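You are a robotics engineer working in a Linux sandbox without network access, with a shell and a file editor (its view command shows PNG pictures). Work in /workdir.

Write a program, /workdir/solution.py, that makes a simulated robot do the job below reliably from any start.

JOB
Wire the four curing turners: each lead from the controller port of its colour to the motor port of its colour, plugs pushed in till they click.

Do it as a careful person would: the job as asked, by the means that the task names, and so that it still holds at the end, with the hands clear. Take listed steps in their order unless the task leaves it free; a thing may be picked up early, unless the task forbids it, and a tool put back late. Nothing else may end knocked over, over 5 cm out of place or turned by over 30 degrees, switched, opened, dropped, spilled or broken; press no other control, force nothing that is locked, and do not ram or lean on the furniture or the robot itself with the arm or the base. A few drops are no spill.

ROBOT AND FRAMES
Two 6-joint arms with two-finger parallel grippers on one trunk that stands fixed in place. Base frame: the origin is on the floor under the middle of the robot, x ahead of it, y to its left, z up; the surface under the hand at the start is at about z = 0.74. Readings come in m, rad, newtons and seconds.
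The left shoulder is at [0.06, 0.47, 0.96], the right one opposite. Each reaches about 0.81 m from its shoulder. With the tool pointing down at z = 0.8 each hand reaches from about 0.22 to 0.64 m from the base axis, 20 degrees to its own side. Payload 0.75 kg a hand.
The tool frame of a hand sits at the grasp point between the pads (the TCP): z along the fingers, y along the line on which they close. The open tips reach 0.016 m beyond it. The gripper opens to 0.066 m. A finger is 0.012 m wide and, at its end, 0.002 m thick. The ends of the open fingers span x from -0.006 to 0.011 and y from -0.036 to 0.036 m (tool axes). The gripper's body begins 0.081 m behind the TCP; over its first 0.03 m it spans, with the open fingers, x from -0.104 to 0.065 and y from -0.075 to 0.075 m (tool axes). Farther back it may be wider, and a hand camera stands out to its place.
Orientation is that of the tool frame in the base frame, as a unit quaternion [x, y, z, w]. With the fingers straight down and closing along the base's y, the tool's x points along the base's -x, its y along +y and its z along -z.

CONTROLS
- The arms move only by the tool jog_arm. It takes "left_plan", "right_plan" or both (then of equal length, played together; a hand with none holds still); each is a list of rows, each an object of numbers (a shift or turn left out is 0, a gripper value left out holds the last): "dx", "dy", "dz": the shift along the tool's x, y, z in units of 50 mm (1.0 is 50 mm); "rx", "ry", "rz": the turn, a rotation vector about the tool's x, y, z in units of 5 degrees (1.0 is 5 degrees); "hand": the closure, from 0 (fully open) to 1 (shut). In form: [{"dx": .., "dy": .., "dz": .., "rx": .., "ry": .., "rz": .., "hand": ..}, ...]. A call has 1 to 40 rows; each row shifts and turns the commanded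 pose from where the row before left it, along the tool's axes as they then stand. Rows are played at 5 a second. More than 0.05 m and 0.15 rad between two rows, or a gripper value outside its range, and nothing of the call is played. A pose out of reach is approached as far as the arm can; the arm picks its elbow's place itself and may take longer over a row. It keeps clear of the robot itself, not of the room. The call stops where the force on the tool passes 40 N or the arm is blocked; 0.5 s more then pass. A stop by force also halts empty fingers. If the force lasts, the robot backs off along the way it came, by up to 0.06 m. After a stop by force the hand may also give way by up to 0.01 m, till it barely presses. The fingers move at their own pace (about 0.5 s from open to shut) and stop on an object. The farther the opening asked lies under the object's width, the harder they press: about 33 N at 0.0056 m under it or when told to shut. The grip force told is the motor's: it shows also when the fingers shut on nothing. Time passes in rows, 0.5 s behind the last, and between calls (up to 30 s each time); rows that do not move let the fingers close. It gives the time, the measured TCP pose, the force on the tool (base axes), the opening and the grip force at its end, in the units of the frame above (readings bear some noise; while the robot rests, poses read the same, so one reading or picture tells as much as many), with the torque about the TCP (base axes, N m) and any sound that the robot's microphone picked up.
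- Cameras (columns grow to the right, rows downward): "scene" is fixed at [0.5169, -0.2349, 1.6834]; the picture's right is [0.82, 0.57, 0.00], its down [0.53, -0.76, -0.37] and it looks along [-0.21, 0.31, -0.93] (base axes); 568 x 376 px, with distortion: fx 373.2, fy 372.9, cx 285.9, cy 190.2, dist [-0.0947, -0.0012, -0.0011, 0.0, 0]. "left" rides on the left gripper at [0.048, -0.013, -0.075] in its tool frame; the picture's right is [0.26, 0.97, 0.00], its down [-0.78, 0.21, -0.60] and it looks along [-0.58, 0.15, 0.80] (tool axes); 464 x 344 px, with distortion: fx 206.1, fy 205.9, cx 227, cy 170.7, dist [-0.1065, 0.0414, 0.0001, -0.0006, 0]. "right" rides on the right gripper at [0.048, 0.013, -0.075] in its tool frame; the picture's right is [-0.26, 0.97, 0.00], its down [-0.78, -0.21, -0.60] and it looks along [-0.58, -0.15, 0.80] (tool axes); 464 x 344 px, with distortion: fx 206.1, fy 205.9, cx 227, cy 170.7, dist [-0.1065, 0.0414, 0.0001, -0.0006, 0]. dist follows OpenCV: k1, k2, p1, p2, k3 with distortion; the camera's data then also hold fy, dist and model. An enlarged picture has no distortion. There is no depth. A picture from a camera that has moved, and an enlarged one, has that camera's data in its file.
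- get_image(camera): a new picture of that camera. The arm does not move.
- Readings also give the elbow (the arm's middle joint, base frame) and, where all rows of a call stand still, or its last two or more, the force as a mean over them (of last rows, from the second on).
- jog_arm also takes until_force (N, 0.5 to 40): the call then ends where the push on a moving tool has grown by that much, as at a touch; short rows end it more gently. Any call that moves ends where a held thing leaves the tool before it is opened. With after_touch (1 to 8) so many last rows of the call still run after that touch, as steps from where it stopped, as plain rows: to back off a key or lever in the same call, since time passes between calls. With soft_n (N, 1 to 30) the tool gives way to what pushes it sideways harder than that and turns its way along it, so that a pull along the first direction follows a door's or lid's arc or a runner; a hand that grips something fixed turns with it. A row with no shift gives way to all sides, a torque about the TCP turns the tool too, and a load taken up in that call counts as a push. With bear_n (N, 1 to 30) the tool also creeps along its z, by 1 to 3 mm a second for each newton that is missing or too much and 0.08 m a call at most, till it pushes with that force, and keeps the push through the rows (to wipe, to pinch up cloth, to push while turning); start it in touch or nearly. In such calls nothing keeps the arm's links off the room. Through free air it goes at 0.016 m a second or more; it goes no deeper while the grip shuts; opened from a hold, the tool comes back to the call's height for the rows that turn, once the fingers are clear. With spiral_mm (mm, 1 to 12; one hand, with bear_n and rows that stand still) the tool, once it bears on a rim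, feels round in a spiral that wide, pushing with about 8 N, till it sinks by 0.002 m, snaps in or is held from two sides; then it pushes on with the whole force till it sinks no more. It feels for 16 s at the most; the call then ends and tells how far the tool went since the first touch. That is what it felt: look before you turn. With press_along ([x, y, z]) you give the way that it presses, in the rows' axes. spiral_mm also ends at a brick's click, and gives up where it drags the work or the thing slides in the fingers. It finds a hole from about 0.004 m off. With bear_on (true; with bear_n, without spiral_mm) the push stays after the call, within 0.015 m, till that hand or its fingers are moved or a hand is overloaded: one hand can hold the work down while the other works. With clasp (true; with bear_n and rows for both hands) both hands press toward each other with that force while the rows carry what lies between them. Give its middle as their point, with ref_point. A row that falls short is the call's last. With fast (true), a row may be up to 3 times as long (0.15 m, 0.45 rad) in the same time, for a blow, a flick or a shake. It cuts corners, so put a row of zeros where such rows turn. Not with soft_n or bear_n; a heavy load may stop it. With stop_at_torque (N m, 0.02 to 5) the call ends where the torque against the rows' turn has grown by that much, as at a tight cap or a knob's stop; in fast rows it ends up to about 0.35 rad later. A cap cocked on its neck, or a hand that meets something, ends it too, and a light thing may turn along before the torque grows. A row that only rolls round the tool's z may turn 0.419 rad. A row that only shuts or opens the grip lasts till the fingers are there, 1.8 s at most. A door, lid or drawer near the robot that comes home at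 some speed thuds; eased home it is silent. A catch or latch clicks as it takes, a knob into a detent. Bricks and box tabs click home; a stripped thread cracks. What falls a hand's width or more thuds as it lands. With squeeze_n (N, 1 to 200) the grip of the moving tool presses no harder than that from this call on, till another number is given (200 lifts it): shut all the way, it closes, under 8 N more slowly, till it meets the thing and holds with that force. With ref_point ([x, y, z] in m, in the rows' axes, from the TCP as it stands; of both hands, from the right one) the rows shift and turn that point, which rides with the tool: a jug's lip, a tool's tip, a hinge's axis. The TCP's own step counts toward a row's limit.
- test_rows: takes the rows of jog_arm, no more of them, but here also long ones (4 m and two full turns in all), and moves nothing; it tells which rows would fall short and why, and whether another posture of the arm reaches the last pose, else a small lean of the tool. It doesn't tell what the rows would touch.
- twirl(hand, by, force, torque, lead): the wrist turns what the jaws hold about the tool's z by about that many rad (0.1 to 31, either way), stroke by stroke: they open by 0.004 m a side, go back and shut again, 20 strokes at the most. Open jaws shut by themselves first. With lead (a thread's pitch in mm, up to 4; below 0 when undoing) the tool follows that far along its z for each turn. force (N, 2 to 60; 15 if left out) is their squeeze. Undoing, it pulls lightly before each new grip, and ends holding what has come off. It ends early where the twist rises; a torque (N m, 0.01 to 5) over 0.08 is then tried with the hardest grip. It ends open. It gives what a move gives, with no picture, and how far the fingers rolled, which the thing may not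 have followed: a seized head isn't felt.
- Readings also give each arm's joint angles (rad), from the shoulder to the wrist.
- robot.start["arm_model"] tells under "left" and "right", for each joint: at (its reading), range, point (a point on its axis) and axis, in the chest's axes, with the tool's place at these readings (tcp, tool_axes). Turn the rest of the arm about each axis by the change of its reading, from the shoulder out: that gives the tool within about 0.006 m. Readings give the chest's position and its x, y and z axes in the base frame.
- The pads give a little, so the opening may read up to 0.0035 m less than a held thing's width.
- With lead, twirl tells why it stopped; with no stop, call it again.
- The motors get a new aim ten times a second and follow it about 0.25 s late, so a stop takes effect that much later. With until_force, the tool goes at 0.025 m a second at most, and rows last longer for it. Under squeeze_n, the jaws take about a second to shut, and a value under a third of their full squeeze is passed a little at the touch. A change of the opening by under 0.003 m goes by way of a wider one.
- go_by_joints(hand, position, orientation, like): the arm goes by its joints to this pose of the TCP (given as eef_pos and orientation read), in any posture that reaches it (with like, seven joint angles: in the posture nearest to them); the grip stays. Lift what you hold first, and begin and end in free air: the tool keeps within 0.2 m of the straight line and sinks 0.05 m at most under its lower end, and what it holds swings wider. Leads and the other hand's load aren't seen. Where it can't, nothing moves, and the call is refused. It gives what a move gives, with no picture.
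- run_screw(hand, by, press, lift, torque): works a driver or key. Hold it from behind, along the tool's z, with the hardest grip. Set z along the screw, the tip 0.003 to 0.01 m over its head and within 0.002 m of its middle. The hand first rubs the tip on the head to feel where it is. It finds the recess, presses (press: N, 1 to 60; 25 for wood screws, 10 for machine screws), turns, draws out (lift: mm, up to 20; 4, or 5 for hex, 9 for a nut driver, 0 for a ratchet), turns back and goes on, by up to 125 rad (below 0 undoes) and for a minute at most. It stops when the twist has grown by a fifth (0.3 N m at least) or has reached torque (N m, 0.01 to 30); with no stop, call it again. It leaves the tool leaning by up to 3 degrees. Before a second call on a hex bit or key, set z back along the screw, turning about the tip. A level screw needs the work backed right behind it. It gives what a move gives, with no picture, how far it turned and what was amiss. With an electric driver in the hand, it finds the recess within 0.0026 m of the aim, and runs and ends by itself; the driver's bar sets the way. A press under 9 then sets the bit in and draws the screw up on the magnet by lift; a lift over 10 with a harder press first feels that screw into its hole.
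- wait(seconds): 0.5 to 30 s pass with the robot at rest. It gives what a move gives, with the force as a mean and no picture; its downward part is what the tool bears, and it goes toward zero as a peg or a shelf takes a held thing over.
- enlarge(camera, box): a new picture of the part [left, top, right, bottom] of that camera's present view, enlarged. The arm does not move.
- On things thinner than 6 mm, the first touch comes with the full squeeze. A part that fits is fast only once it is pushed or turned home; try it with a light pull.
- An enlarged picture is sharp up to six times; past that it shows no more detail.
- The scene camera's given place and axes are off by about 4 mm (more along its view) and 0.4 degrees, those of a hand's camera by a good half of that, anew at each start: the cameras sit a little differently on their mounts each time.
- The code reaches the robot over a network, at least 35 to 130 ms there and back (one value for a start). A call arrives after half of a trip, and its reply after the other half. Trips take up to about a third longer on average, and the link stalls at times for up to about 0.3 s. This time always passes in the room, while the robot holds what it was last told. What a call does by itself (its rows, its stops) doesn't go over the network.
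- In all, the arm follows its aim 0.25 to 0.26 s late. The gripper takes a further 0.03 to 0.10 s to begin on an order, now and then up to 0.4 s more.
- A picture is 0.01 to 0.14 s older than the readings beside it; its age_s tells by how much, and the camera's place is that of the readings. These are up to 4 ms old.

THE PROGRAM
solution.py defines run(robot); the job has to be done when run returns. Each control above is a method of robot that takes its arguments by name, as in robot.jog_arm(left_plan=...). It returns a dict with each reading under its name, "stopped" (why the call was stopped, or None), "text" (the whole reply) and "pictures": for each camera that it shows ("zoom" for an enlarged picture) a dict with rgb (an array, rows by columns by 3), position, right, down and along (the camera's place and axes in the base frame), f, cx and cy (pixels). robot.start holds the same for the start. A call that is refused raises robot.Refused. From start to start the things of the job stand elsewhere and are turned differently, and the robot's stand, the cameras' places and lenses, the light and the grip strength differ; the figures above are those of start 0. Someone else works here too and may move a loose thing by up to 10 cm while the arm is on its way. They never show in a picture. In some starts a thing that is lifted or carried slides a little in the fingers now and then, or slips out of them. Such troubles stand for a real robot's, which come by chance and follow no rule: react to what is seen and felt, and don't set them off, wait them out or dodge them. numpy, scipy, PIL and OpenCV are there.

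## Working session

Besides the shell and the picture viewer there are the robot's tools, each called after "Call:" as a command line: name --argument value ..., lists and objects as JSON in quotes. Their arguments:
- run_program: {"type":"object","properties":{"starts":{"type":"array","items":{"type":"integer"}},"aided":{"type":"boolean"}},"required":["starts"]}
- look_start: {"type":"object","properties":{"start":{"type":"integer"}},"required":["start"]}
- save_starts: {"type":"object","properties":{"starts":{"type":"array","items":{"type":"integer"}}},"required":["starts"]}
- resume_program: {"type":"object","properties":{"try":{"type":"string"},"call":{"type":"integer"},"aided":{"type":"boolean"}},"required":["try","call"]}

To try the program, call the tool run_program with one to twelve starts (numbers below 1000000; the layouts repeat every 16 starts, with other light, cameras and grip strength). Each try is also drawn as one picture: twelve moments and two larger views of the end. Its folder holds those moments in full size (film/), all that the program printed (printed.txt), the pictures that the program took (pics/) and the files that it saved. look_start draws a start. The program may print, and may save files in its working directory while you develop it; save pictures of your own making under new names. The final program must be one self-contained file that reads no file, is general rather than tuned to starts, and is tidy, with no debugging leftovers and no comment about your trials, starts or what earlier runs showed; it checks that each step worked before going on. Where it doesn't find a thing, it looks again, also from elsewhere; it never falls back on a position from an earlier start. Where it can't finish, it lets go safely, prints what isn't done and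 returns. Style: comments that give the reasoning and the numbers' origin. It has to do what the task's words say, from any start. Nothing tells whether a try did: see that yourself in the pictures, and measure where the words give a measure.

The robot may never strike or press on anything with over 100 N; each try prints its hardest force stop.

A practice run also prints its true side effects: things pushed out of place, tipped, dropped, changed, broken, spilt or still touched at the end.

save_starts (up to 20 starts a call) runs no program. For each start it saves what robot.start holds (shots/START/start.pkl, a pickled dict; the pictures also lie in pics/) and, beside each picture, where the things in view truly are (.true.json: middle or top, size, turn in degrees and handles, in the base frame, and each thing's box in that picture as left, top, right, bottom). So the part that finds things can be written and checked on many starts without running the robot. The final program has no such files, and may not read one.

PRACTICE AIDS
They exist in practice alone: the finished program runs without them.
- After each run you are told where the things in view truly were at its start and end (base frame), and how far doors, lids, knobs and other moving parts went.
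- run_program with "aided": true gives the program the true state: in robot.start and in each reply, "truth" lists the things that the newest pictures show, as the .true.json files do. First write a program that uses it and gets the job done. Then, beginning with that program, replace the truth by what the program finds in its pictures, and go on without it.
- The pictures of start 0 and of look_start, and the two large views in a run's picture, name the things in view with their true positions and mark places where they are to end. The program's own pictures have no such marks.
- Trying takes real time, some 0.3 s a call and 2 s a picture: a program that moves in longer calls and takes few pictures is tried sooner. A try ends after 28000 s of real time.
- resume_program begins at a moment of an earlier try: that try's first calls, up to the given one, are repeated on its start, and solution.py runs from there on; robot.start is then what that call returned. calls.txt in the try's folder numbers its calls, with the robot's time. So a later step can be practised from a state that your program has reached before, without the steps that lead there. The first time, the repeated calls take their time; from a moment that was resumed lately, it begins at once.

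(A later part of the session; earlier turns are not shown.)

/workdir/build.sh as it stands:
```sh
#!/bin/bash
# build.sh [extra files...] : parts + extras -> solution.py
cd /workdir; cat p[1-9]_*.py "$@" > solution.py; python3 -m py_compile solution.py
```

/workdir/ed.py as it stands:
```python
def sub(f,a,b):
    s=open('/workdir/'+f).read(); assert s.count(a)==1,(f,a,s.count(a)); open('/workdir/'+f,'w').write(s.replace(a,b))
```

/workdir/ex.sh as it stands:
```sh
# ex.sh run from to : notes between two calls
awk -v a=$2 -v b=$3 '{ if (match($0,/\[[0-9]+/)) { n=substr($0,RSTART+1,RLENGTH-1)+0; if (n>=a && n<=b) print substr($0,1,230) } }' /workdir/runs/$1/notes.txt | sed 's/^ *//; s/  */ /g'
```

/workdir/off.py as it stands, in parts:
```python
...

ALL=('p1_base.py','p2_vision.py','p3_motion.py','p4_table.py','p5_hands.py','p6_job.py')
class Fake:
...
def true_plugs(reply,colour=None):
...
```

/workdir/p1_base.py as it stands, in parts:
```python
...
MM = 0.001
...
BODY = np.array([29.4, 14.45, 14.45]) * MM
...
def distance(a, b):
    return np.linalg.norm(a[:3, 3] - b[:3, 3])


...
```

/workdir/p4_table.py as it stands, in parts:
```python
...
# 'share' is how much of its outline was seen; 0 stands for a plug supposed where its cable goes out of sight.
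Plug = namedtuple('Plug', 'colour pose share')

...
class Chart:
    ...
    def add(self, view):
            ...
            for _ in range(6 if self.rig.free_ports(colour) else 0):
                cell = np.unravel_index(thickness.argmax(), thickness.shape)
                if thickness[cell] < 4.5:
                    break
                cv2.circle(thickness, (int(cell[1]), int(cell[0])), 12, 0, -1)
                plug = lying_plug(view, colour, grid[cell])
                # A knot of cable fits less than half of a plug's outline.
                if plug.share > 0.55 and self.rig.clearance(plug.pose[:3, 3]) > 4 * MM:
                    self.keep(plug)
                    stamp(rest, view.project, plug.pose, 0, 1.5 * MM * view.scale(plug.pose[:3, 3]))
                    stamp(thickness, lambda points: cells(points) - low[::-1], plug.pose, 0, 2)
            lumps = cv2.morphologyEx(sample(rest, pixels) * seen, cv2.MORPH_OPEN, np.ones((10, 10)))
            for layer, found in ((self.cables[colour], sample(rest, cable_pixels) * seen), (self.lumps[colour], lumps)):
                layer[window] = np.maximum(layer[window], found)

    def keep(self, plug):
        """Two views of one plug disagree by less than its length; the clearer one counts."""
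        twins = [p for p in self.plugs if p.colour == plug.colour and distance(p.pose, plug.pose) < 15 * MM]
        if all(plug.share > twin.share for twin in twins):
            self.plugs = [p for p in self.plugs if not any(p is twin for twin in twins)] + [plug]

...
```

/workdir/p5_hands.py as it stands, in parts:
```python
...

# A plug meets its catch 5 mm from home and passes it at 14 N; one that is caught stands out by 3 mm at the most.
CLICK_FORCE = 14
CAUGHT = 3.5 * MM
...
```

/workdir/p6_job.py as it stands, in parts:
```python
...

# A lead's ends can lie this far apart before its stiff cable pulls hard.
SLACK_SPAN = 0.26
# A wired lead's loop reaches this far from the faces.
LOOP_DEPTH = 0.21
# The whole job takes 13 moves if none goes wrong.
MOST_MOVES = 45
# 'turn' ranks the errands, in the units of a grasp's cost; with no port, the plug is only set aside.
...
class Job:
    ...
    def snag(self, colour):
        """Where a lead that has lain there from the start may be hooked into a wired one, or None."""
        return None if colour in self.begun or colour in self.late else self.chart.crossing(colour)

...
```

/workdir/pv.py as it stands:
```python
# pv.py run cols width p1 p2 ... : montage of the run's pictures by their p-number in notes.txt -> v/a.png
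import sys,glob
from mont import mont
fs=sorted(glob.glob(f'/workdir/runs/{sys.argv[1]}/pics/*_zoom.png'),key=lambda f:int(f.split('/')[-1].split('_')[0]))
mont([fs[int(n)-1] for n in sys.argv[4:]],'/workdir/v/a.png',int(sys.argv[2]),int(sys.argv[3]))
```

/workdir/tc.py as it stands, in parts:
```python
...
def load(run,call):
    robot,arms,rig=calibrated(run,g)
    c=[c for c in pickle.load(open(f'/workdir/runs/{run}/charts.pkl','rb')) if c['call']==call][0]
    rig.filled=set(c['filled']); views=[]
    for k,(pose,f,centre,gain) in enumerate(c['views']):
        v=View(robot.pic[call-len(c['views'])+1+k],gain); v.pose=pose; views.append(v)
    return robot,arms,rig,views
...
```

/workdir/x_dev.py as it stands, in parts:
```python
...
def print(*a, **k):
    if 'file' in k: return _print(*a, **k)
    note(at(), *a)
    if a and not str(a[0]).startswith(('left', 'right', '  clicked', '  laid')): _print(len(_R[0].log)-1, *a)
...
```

Call:
run_program --starts '[136,5000,152,168]' --aided true

```text
start 136: the program ran to its end; ended at 580 s after 405 calls; force stops 0; side effects: none; picture: runs/032_start136/film.png
truly, at the start (base frame, m): green lead middle [0.302, 0.192, 0.743]; green plug middle [0.405, 0.229, 0.747], turned -88.0 degrees; green plug middle [0.407, 0.163, 0.747], turned -88.0 degrees; blue lead middle [0.327, -0.023, 0.743]; blue plug middle [0.433, 0.017, 0.747], turned -88.0 degrees; blue plug middle [0.429, -0.049, 0.747], turned -88.0 degrees; yellow lead middle [0.336, -0.048, 0.744]; yellow plug middle [0.44, -0.016, 0.747], turned -90.0 degrees; yellow plug middle [0.44, -0.082, 0.747], turned -90.0 degrees; red lead middle [0.363, -0.197, 0.743]; red plug middle [0.469, -0.173, 0.747], turned -95.0 degrees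; red plug middle [0.464, -0.239, 0.747], turned -95.0 degrees
truly, at the end (base frame, m): green lead middle [0.413, -0.108, 0.764]; green plug middle [0.505, 0.005, 0.78], turned -90.0 degrees; green plug middle [0.505, -0.22, 0.78], turned -91.0 degrees; blue lead middle [0.403, -0.083, 0.759]; blue plug middle [0.505, -0.035, 0.78], turned -90.0 degrees; blue plug middle [0.505, -0.13, 0.78], turned -90.0 degrees; yellow lead middle [0.416, 0.158, 0.758]; yellow plug middle [0.505, 0.27, 0.78], turned -90.0 degrees; yellow plug middle [0.505, 0.045, 0.78], turned -89.0 degrees; red lead middle [0.403, 0.134, 0.758]; red plug middle [0.505, 0.18, 0.78], turned -90.0 degrees; red plug middle [0.505, 0.085, 0.78], turned -90.0 degrees
405 all four leads are wired

start 5000: the program ran to its end; ended at 589 s after 411 calls; force stops 0; side effects: none; picture: runs/032_start5000/film.png
truly, at the start (base frame, m): green lead middle [0.302, 0.192, 0.743]; green plug middle [0.405, 0.229, 0.747], turned -88.0 degrees; green plug middle [0.407, 0.163, 0.747], turned -88.0 degrees; blue lead middle [0.327, -0.023, 0.743]; blue plug middle [0.433, 0.017, 0.747], turned -88.0 degrees; blue plug middle [0.429, -0.049, 0.747], turned -88.0 degrees; yellow lead middle [0.336, -0.048, 0.744]; yellow plug middle [0.44, -0.016, 0.747], turned -90.0 degrees; yellow plug middle [0.44, -0.082, 0.747], turned -90.0 degrees; red lead middle [0.363, -0.197, 0.743]; red plug middle [0.469, -0.173, 0.747], turned -95.0 degrees; red plug middle [0.464, -0.239, 0.747], turned -95.0 degrees
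truly, at the end (base frame, m): green lead middle [0.413, -0.107, 0.764]; green plug middle [0.505, 0.005, 0.78], turned -90.0 degrees; green plug middle [0.505, -0.22, 0.78], turned -90.0 degrees; blue lead middle [0.403, -0.083, 0.759]; blue plug middle [0.504, -0.035, 0.78], turned -91.0 degrees; blue plug middle [0.505, -0.13, 0.78], turned -90.0 degrees; yellow lead middle [0.416, 0.158, 0.758]; yellow plug middle [0.504, 0.27, 0.781], turned -89.0 degrees; yellow plug middle [0.505, 0.045, 0.78], turned -90.0 degrees; red lead middle [0.403, 0.133, 0.759]; red plug middle [0.505, 0.18, 0.78], turned -90.0 degrees; red plug middle [0.505, 0.085, 0.78], turned -90.0 degrees
411 all four leads are wired

start 152: the program ran to its end; ended at 613 s after 410 calls; force stops 0; side effects: none; picture: runs/032_start152/film.png
truly, at the start (base frame, m): green lead middle [0.302, 0.192, 0.743]; green plug middle [0.405, 0.229, 0.747], turned -88.0 degrees; green plug middle [0.407, 0.163, 0.747], turned -88.0 degrees; blue lead middle [0.327, -0.023, 0.743]; blue plug middle [0.433, 0.017, 0.747], turned -88.0 degrees; blue plug middle [0.429, -0.049, 0.747], turned -88.0 degrees; yellow lead middle [0.336, -0.048, 0.744]; yellow plug middle [0.44, -0.016, 0.747], turned -90.0 degrees; yellow plug middle [0.44, -0.082, 0.747], turned -90.0 degrees; red lead middle [0.363, -0.197, 0.743]; red plug middle [0.469, -0.173, 0.747], turned -95.0 degrees; red plug middle [0.464, -0.239, 0.747], turned -95.0 degrees
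truly, at the end (base frame, m): green lead middle [0.413, -0.107, 0.764]; green plug middle [0.505, 0.005, 0.779], turned -90.0 degrees; green plug middle [0.505, -0.22, 0.78], turned -90.0 degrees; blue lead middle [0.403, -0.083, 0.759]; blue plug middle [0.505, -0.035, 0.78], turned -90.0 degrees; blue plug middle [0.505, -0.13, 0.78], turned -90.0 degrees; yellow lead middle [0.416, 0.158, 0.757]; yellow plug middle [0.505, 0.27, 0.78], turned -90.0 degrees; yellow plug middle [0.505, 0.045, 0.78], turned -90.0 degrees; red lead middle [0.403, 0.133, 0.759]; red plug middle [0.505, 0.18, 0.78], turned -90.0 degrees; red plug middle [0.505, 0.085, 0.78], turned -90.0 degrees
410 all four leads are wired

start 168: the program ran to its end; ended at 599 s after 406 calls; force stops 0; side effects: none; picture: runs/032_start168/film.png
truly, at the start (base frame, m): green lead middle [0.302, 0.192, 0.743]; green plug middle [0.405, 0.229, 0.747], turned -88.0 degrees; green plug middle [0.407, 0.163, 0.747], turned -88.0 degrees; blue lead middle [0.327, -0.023, 0.743]; blue plug middle [0.433, 0.017, 0.747], turned -88.0 degrees; blue plug middle [0.429, -0.049, 0.747], turned -88.0 degrees; yellow lead middle [0.336, -0.048, 0.744]; yellow plug middle [0.44, -0.016, 0.747], turned -90.0 degrees; yellow plug middle [0.44, -0.082, 0.747], turned -90.0 degrees; red lead middle [0.363, -0.197, 0.743]; red plug middle [0.469, -0.173, 0.747], turned -95.0 degrees; red plug middle [0.464, -0.239, 0.747], turned -95.0 degrees
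truly, at the end (base frame, m): green lead middle [0.413, -0.108, 0.765]; green plug middle [0.505, 0.005, 0.78], turned -90.0 degrees; green plug middle [0.505, -0.22, 0.78], turned -90.0 degrees; blue lead middle [0.403, -0.081, 0.759]; blue plug middle [0.505, -0.035, 0.78], turned -89.0 degrees; blue plug middle [0.505, -0.13, 0.78], turned -90.0 degrees; yellow lead middle [0.416, 0.158, 0.758]; yellow plug middle [0.504, 0.27, 0.78], turned -89.0 degrees; yellow plug middle [0.505, 0.045, 0.78], turned -90.0 degrees; red lead middle [0.403, 0.134, 0.759]; red plug middle [0.505, 0.18, 0.78], turned -90.0 degrees; red plug middle [0.505, 0.085, 0.78], turned -90.0 degrees
406 all four leads are wired
```

```bash
cd /workdir; python3 - <<'E'
import pickle,numpy as np
from off import *
np.set_printoptions(suppress=True,precision=1,linewidth=200)
L=pickle.load(open('/workdir/runs/031_start5030/log.pkl','rb'))
for i in range(90,102):
    n,k,r=L[i]
    if n=='jog_arm': print(i,n,{a:len(b) for a,b in k.items() if 'plan' in a},r['time'],np.array(r['left_eef_pos'])*1000,np.array(r['right_eef_pos'])*1000,r['stopped'],[l[:150] for l in r['text'].split('\n') if 'short' in l or 'reach' in l])
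    else: p=r['pictures']['zoom']; print(i,k,np.array(p['position'])*1000,np.array(p['along'])*100,p.get('age_s'))
print([(c,x*1000) for c,x,a in true_plugs(L[95][2])+true_plugs(L[93][2])+true_plugs(L[94][2]) if c in('green','blue')])
ports,c=pickle.load(open('/workdir/runs/031_start5030/cal.pkl','rb')); print({k:(v[:3,3]*1000) for k,v in ports.items()})
E
python3 pv.py 031_start5030 4 400 31 32 33 34 35 36 37 38; bash ex.sh 031_start5030 0 460 | grep chart | awk '{n=gsub(/;/,";"); print $1, n+1}' | tr '\n' ' '
```

```text
90 jog_arm {'right_plan': 1} 136.3 [ 131.8  190.  1171.2] [ 456.9 -224.7  792.3] None []
91 jog_arm {'right_plan': 4} 137.7 [ 131.8  190.  1171.2] [ 439.5 -228.4  865.9] None []
92 jog_arm {'left_plan': 14, 'right_plan': 14} 141.2 [ 131.6  189.7 1170.9] [ 127.8 -426.3 1171.3] None []
93 {'camera': 'left', 'box': [112, 0, 342, 172]} [  57.4  204.  1219.4] [ 84.7 -14.6 -51.2] 0.042
94 {'camera': 'right', 'box': [214, 0, 444, 172]} [  53.9 -430.9 1221.9] [ 86.1   4.8 -50.7] 0.041
95 {'camera': 'right', 'box': [10, 0, 240, 172]} [  53.9 -430.9 1221.9] [ 86.1   4.8 -50.7] 0.05
96 jog_arm {'right_plan': 20} 149.1 [ 131.7  189.5 1171.3] [ 292.3 -161.9  866.7] None []
97 {'camera': 'right', 'box': [164, 0, 339, 172]} [ 286.1 -236.4  917.9] [  8.   85.2 -51.8] 0.043
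98 jog_arm {'left_plan': 17, 'right_plan': 17} 154.0 [ 131.8  189.2 1172. ] [ 132.8 -425.9 1169.1] None []
99 {'camera': 'left', 'box': [112, 0, 342, 172]} [  58.2  203.7 1220.3] [ 84.6 -14.6 -51.3] 0.031
100 {'camera': 'right', 'box': [214, 0, 444, 172]} [  59.6 -429.6 1221.2] [ 85.    3.8 -52.4] 0.053
101 {'camera': 'right', 'box': [10, 0, 240, 172]} [  59.6 -429.6 1221.2] [ 85.    3.8 -52.4] 0.039
[('green', array([374., 166., 747.])), ('green', array([387., 102., 747.])), ('blue', array([339., -45., 747.])), ('blue', array([ 455., -230.,  780.])), ('green', array([374., 166., 747.])), ('green', array([387., 102., 747.])), ('blue', array([339., -45., 747.])), ('blue', array([ 455., -230.,  780.])), ('green', array([374., 166., 747.])), ('green', array([387., 102., 747.])), ('blue', array([339., -45., 747.])), ('blue', array([ 455., -230.,  780.]))]
{('red', 'controller'): array([464.3, -14.5, 780. ]), ('yellow', 'controller'): array([464.5, -54.5, 780. ]), ('green', 'controller'): array([464.7, -94.6, 780. ]), ('blue', 'controller'): array([ 464.9, -134.6,  780. ]), ('red', 'motor'): array([463.8,  80.6, 780. ]), ('yellow', 'motor'): array([463.4, 170.6, 780. ]), ('blue', 'motor'): array([ 465.3, -229.9,  780. ]), ('green', 'motor'): array([ 465.5, -320.4,  780. ])}
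[23 9 [25 2 [44 10 [46 2 [65 9 [67 2 [95 10 [97 1 [101 7 [103 1 [132 8 [134 2 [154 6 [156 1 [184 5 [186 1 [214 4 [216 2 [234 6 [236 1 [264 4 [266 1 [296 3 [298 1 [318 3 [320 1 [349 2 [351 1 [378 2 [380 1 [382 1 
```

View /workdir/v/a.png

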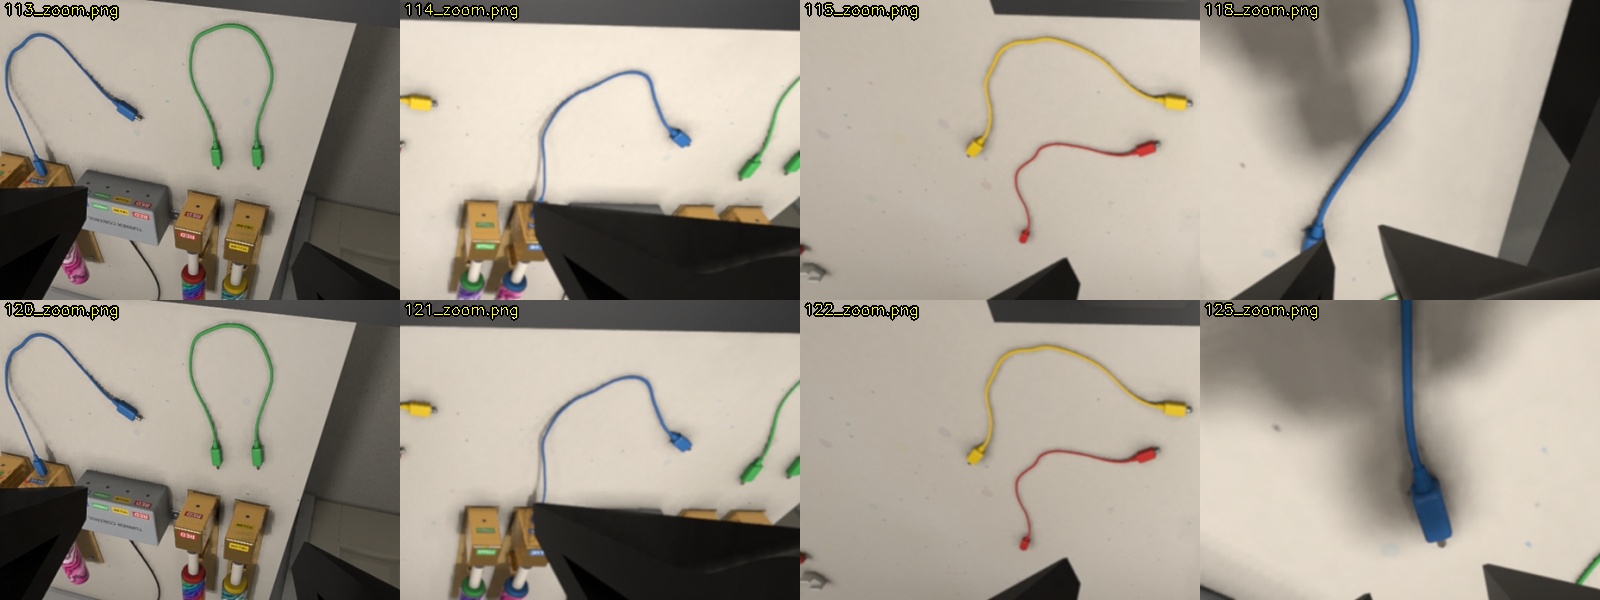

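```bash
cd /workdir && python3 - <<'E'
import glob,re,itertools,numpy as np,collections
c=collections.defaultdict(list); tot=0
for r in sorted(glob.glob('runs/02[2-5]_*')+glob.glob('runs/03[12]_*')):
    for l in open(r+'/notes.txt'):
        if '] chart' not in l: continue
        P=[(m[0],np.array([float(m[1]),float(m[2])]),float(m[3]),float(m[4])) for m in re.findall(r'([rygb]) (-?\d+),(-?\d+),-?\d+ h(-?\d+) (\S+?)(?:;|$)',l.strip())]
        tot+=1
        for a,b in itertools.combinations(P,2):
            d=np.linalg.norm(a[1]-b[1])
            if a[0]==b[0] and d<45: c[r[5:]].append((l.split()[0],a[0],round(d),round((a[2]-b[2]+180)%360-180),a[3],b[3]))
print(tot)
for k,v in c.items(): print(k,v)
E
```

```text
2010
022_start102 [('[43', 'b', 16, -9, 1.0, 0.89), ('[64', 'b', 15, -4, 1.0, 0.89)]
023_start127 [('[170', 'g', 41, -21, 1.0, 0.95), ('[172', 'g', 41, -20, 1.0, 1.0)]
031_start5030 [('[23', 'r', 16, -3, 0.66, 0.99), ('[23', 'y', 15, -5, 0.99, 0.99), ('[23', 'y', 16, -6, 1.0, 0.96), ('[23', 'g', 17, -7, 1.0, 0.9), ('[23', 'g', 16, -6, 1.0, 0.9), ('[44', 'y', 16, -7, 1.0, 0.89), ('[44', 'y', 16, -7, 1.0, 0.89), ('[44', 'g', 19, -7, 1.0, 0.99), ('[44', 'b', 15, -9, 1.0, 0.92), ('[65', 'g', 18, -7, 1.0, 0.94), ('[65', 'b', 16, -3, 1.0, 0.9), ('[95', 'g', 19, -6, 1.0, 0.92), ('[95', 'g', 18, -2, 0.93, 0.55), ('[95', 'b', 17, 2, 1.0, 0.9), ('[132', 'g', 16, -7, 0.99, 0.9), ('[132', 'g', 17, 6, 0.96, 0.58), ('[234', 'y', 16, 178, 0.99, 0.88), ('[234', 'y', 15, -2, 0.96, 0.91), ('[378', 'r', 15, -3, 0.97, 0.87)]
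```

```bash
cd /workdir && python3 - <<'E'
from ed import sub
sub('p4_table.py', "Plug = namedtuple('Plug', 'colour pose share')", "Plug = namedtuple('Plug', 'colour pose share view', defaults=[None])")
sub('p4_table.py', "self.keep(plug)", "self.keep(plug._replace(view=view))")
sub('p4_table.py', '''        """Two views of one plug disagree by less than its length; the clearer one counts."""
        twins = [p for p in self.plugs if p.colour == plug.colour and distance(p.pose, plug.pose) < 15 * MM]
''', '''        """Two plugs in one view lie a width apart, and two views of one plug less than a length; the clearer counts."""
        twins = [p for p in self.plugs if p.colour == plug.colour
                 and distance(p.pose, plug.pose) < BODY[1 if p.view is plug.view else 0]]
''')
E
awk 'length>120' p[1-6]_*.py; python3 tc.py 031_start5030 23 44 95 | cut -c1-260; python3 tc.py 023_start127 170 172 | cut -c1-200
```

```text
23 8.8s y -84,-126,-1 h-11 0.99; y -73,-61,-1 h-11 1.00; g -85,177,-0 h6 1.00; g -97,240,-1 h12 1.00; b -100,51,-1 h-19 1.00; b -79,114,-0 h-18 1.00; r -65,-312,-1 h-2 1.00; r -60,-245,-1 h-1 0.99
   -9 red -65,-312,-1 h-2 None [('l', None), ('r', (0.0, 0.0))] holds [0.0, 0.2, 0.2, 2.6, 2.5, 3.7, 3.9, 4.1, 4.3, 4.5, 4.7, 4.9]
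   -6 yellow -84,-126,-1 h-11 None [('l', None), ('r', (0.0, 0.0))] holds [0.0, 0.2, 0.2, 2.6, 2.5, 3.7, 3.8, 4.1, 4.3, 4.4, 5.2, 5.8]
   -2 red -60,-245,-1 h-1 None [('l', None), ('r', (0.0, 0.0))] holds [0.0, 0.2, 0.2, 2.6, 2.5, 3.7, 3.9]
44 5.8s y -85,-126,-0 h-11 1.00; y -73,-61,-0 h-11 1.00; g -85,176,-0 h6 1.00; g -97,240,-1 h12 0.93; b -100,51,-1 h-18 0.96; b -80,114,-1 h-18 1.00; r -92,-407,-1 h108 0.93; r 115,-675,-0 h-33 1.00
   -6 yellow -85,-126,-0 h-11 None [('l', None), ('r', (0.0, 0.0))] holds [0.0, 0.2, 0.2, 2.6, 2.5, 3.9, 3.8, 4.0, 4.2, 4.5, 5.3, 6.0]
   1 yellow -73,-61,-0 h-11 None [('l', (4.85, 0.044)), ('r', (0.01, 0.0))] holds [0.0, 0.2, 0.2, 2.6, 2.5, 4.8, 4.5, 4.5, 5.0, 5.0, 4.6, 4.8]
   23 blue -100,51,-1 h-18 ('blue', 'motor') [('l', (0.02, 0.0)), ('r', (0.02, 0.0))] holds [0.0, 0.2, 0.3, 2.6, 2.6, 5.1, 4.1, 4.0, 4.2, 4.5, 5.0, 5.1]
95 4.4s g -84,175,-1 h9 1.00; g -97,240,-0 h11 0.93; b -134,29,-1 h61 1.00; y -164,-360,-1 h80 1.00; r -92,-407,-1 h109 1.00; r 115,-675,-1 h-33 1.00; y -89,-675,-1 h-51 1.00
   -2 blue -134,29,-1 h61 ('blue', 'controller') [('l', (2.51, 0.0)), ('r', (0.01, 0.0))] holds [0.0, 0.2, 0.3, 2.6, 2.6, 5.2, 5.6, 5.8, 5.9, 6.0, 5.3, 4.8]
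   33 green -84,175,-1 h9 ('green', 'motor') [('l', (0.0, 0.0)), ('r', (0.94, 0.0))] holds [0.0, 0.2, 0.2, 2.6, 2.5, 3.6, 3.8, 4.6, 4.7, 4.4, 4.6, 4.8]
   40 green -97,240,-0 h11 ('green', 'controller') [('l', (0.0, 0.0)), ('r', None)] holds [0.0, 0.2, 0.2, 2.6, 2.5, 3.6, 3.8, 4.0, 4.2, 4.4, 4.6, 4.8]
   hidden end blue ['-114,29,0 h47']
170 5.2s g -147,28,-0 h-110 1.00; g -173,-4,-1 h-89 0.95; r -119,-407,-0 h116 1.00; r 100,-670,-0 h-35 1.00; y -136,-364,0 h69 0.95; y -95,-675,-0 h-50 0.99
   20 green -173,-4,-1 h-89 ('green', 'motor') [('l', (0.0, 0.0)), ('r', (2.5, 0.0))] holds [0.0, 0.2, 0.8, 2.6, 6.7, 3.9, 3.8, 4.0, 4.2, 4.4, 4.7, 5.3]
   27 green -147,28,-0 h-110 ('green', 'controller') [('l', (0.04, 0.0)), ('r', (2.54, 0.0))] holds [0.0, 0.3, 0.2, 3.9, 2.5, 3.6, 3.8, 4.6, 4.9, 5.3, 5.1, 4.8]
   63 yellow -136,-364,0 h69 ('yellow', 'motor') [('l', None), ('r', (0.0, 0.0))] holds [0.0, 0.2, 0.2, 2.6, 3.0, 3.7, 3.8, 4.0, 4.2, 4.4, 4.6, 4.8]
172 0.6s g -146,30,2 h-110 1.00; g -172,-2,2 h-90 1.00
   20 green -172,-2,2 h-90 ('green', 'motor') [('l', (0.0, 0.0)), ('r', (2.5, 0.0))] holds [0.0, 0.2, 0.8, 2.7, 7.3, 3.6, 3.8, 4.0]
   27 green -146,30,2 h-110 ('green', 'controller') [('l', (0.0, 0.0)), ('r', (2.5, 0.0))] holds [0.0, 0.2, 0.2, 4.3, 2.5, 3.6, 3.8]
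```

```bash
cd /workdir && python3 - <<'E'
from ed import sub
sub('p5_hands.py', "# A plug meets its catch 5 mm from home and passes it at 14 N; one that is caught stands out by 3 mm at the most.\n",
 "# By the arm's force and pose readings, a plug meets its catch 5 mm from home and passes it at 14 N.\n# One that is caught stands out by 3 mm at the most.\n")
sub('p6_job.py', "# A lead's ends can lie this far apart before its stiff cable pulls hard.\n", "# Beyond four fifths of its length between the plugs, the stiff cable pulls hard.\n")
sub('p6_job.py', "# A wired lead's loop reaches this far from the faces.\n", "# A wired lead's loop reaches half a cable and a plug's length from the faces.\n")
sub('p6_job.py', "# The whole job takes 13 moves if none goes wrong.\n", "# Eight plugs, two leads drawn aside and some hand-overs make about 14 moves; the rest is for mishaps.\n")
sub('p6_job.py', '"""Where a lead that has lain there from the start may be hooked into a wired one, or None."""', '"""Where a lead that is yet to be moved may be hooked into a wired one, or None."""')
E
./build.sh && awk 'length>120' solution.py; grep -c "dev only" solution.py; tail -22 solution.py; md5sum solution.py; mkdir -p old/final1 && cp p[1-6]_*.py solution.py old/final1/
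```

```text
0
    """Whatever the hand holds goes back on the table."""
    if has_plug(arm) or has_cable(arm):
        put_down(arm, rig, USUAL_HOLD, rig.spot(LANE_DEPTH, rig.across(arm.pose)))


def run(robot):
    arms = {name: Arm(robot, name) for name in SIDE}
    rig = None
    try:
        move_both(arms, {name: parking(arm) for name, arm in arms.items()})
        ports = survey_ports(arms)
        if ports:
            rig = Rig(ports)
            Job(arms, rig).wire()
    except (robot.Refused, ValueError, cv2.error) as error:
        # A refused call, or a picture that no fit can make sense of.
        print(f'cannot go on: {error}')
        for arm in arms.values() if rig else ():
            set_down(arm, rig)
    undone = [f'{colour} {kind}' for colour, kind in product(COLOURS, ('controller', 'motor'))
              if rig is None or (colour, kind) not in rig.filled]
    print('not plugged in: ' + ', '.join(undone) if undone else 'all four leads are wired')
827e60714d6940e04dbd15f554e23a88  solution.py
```

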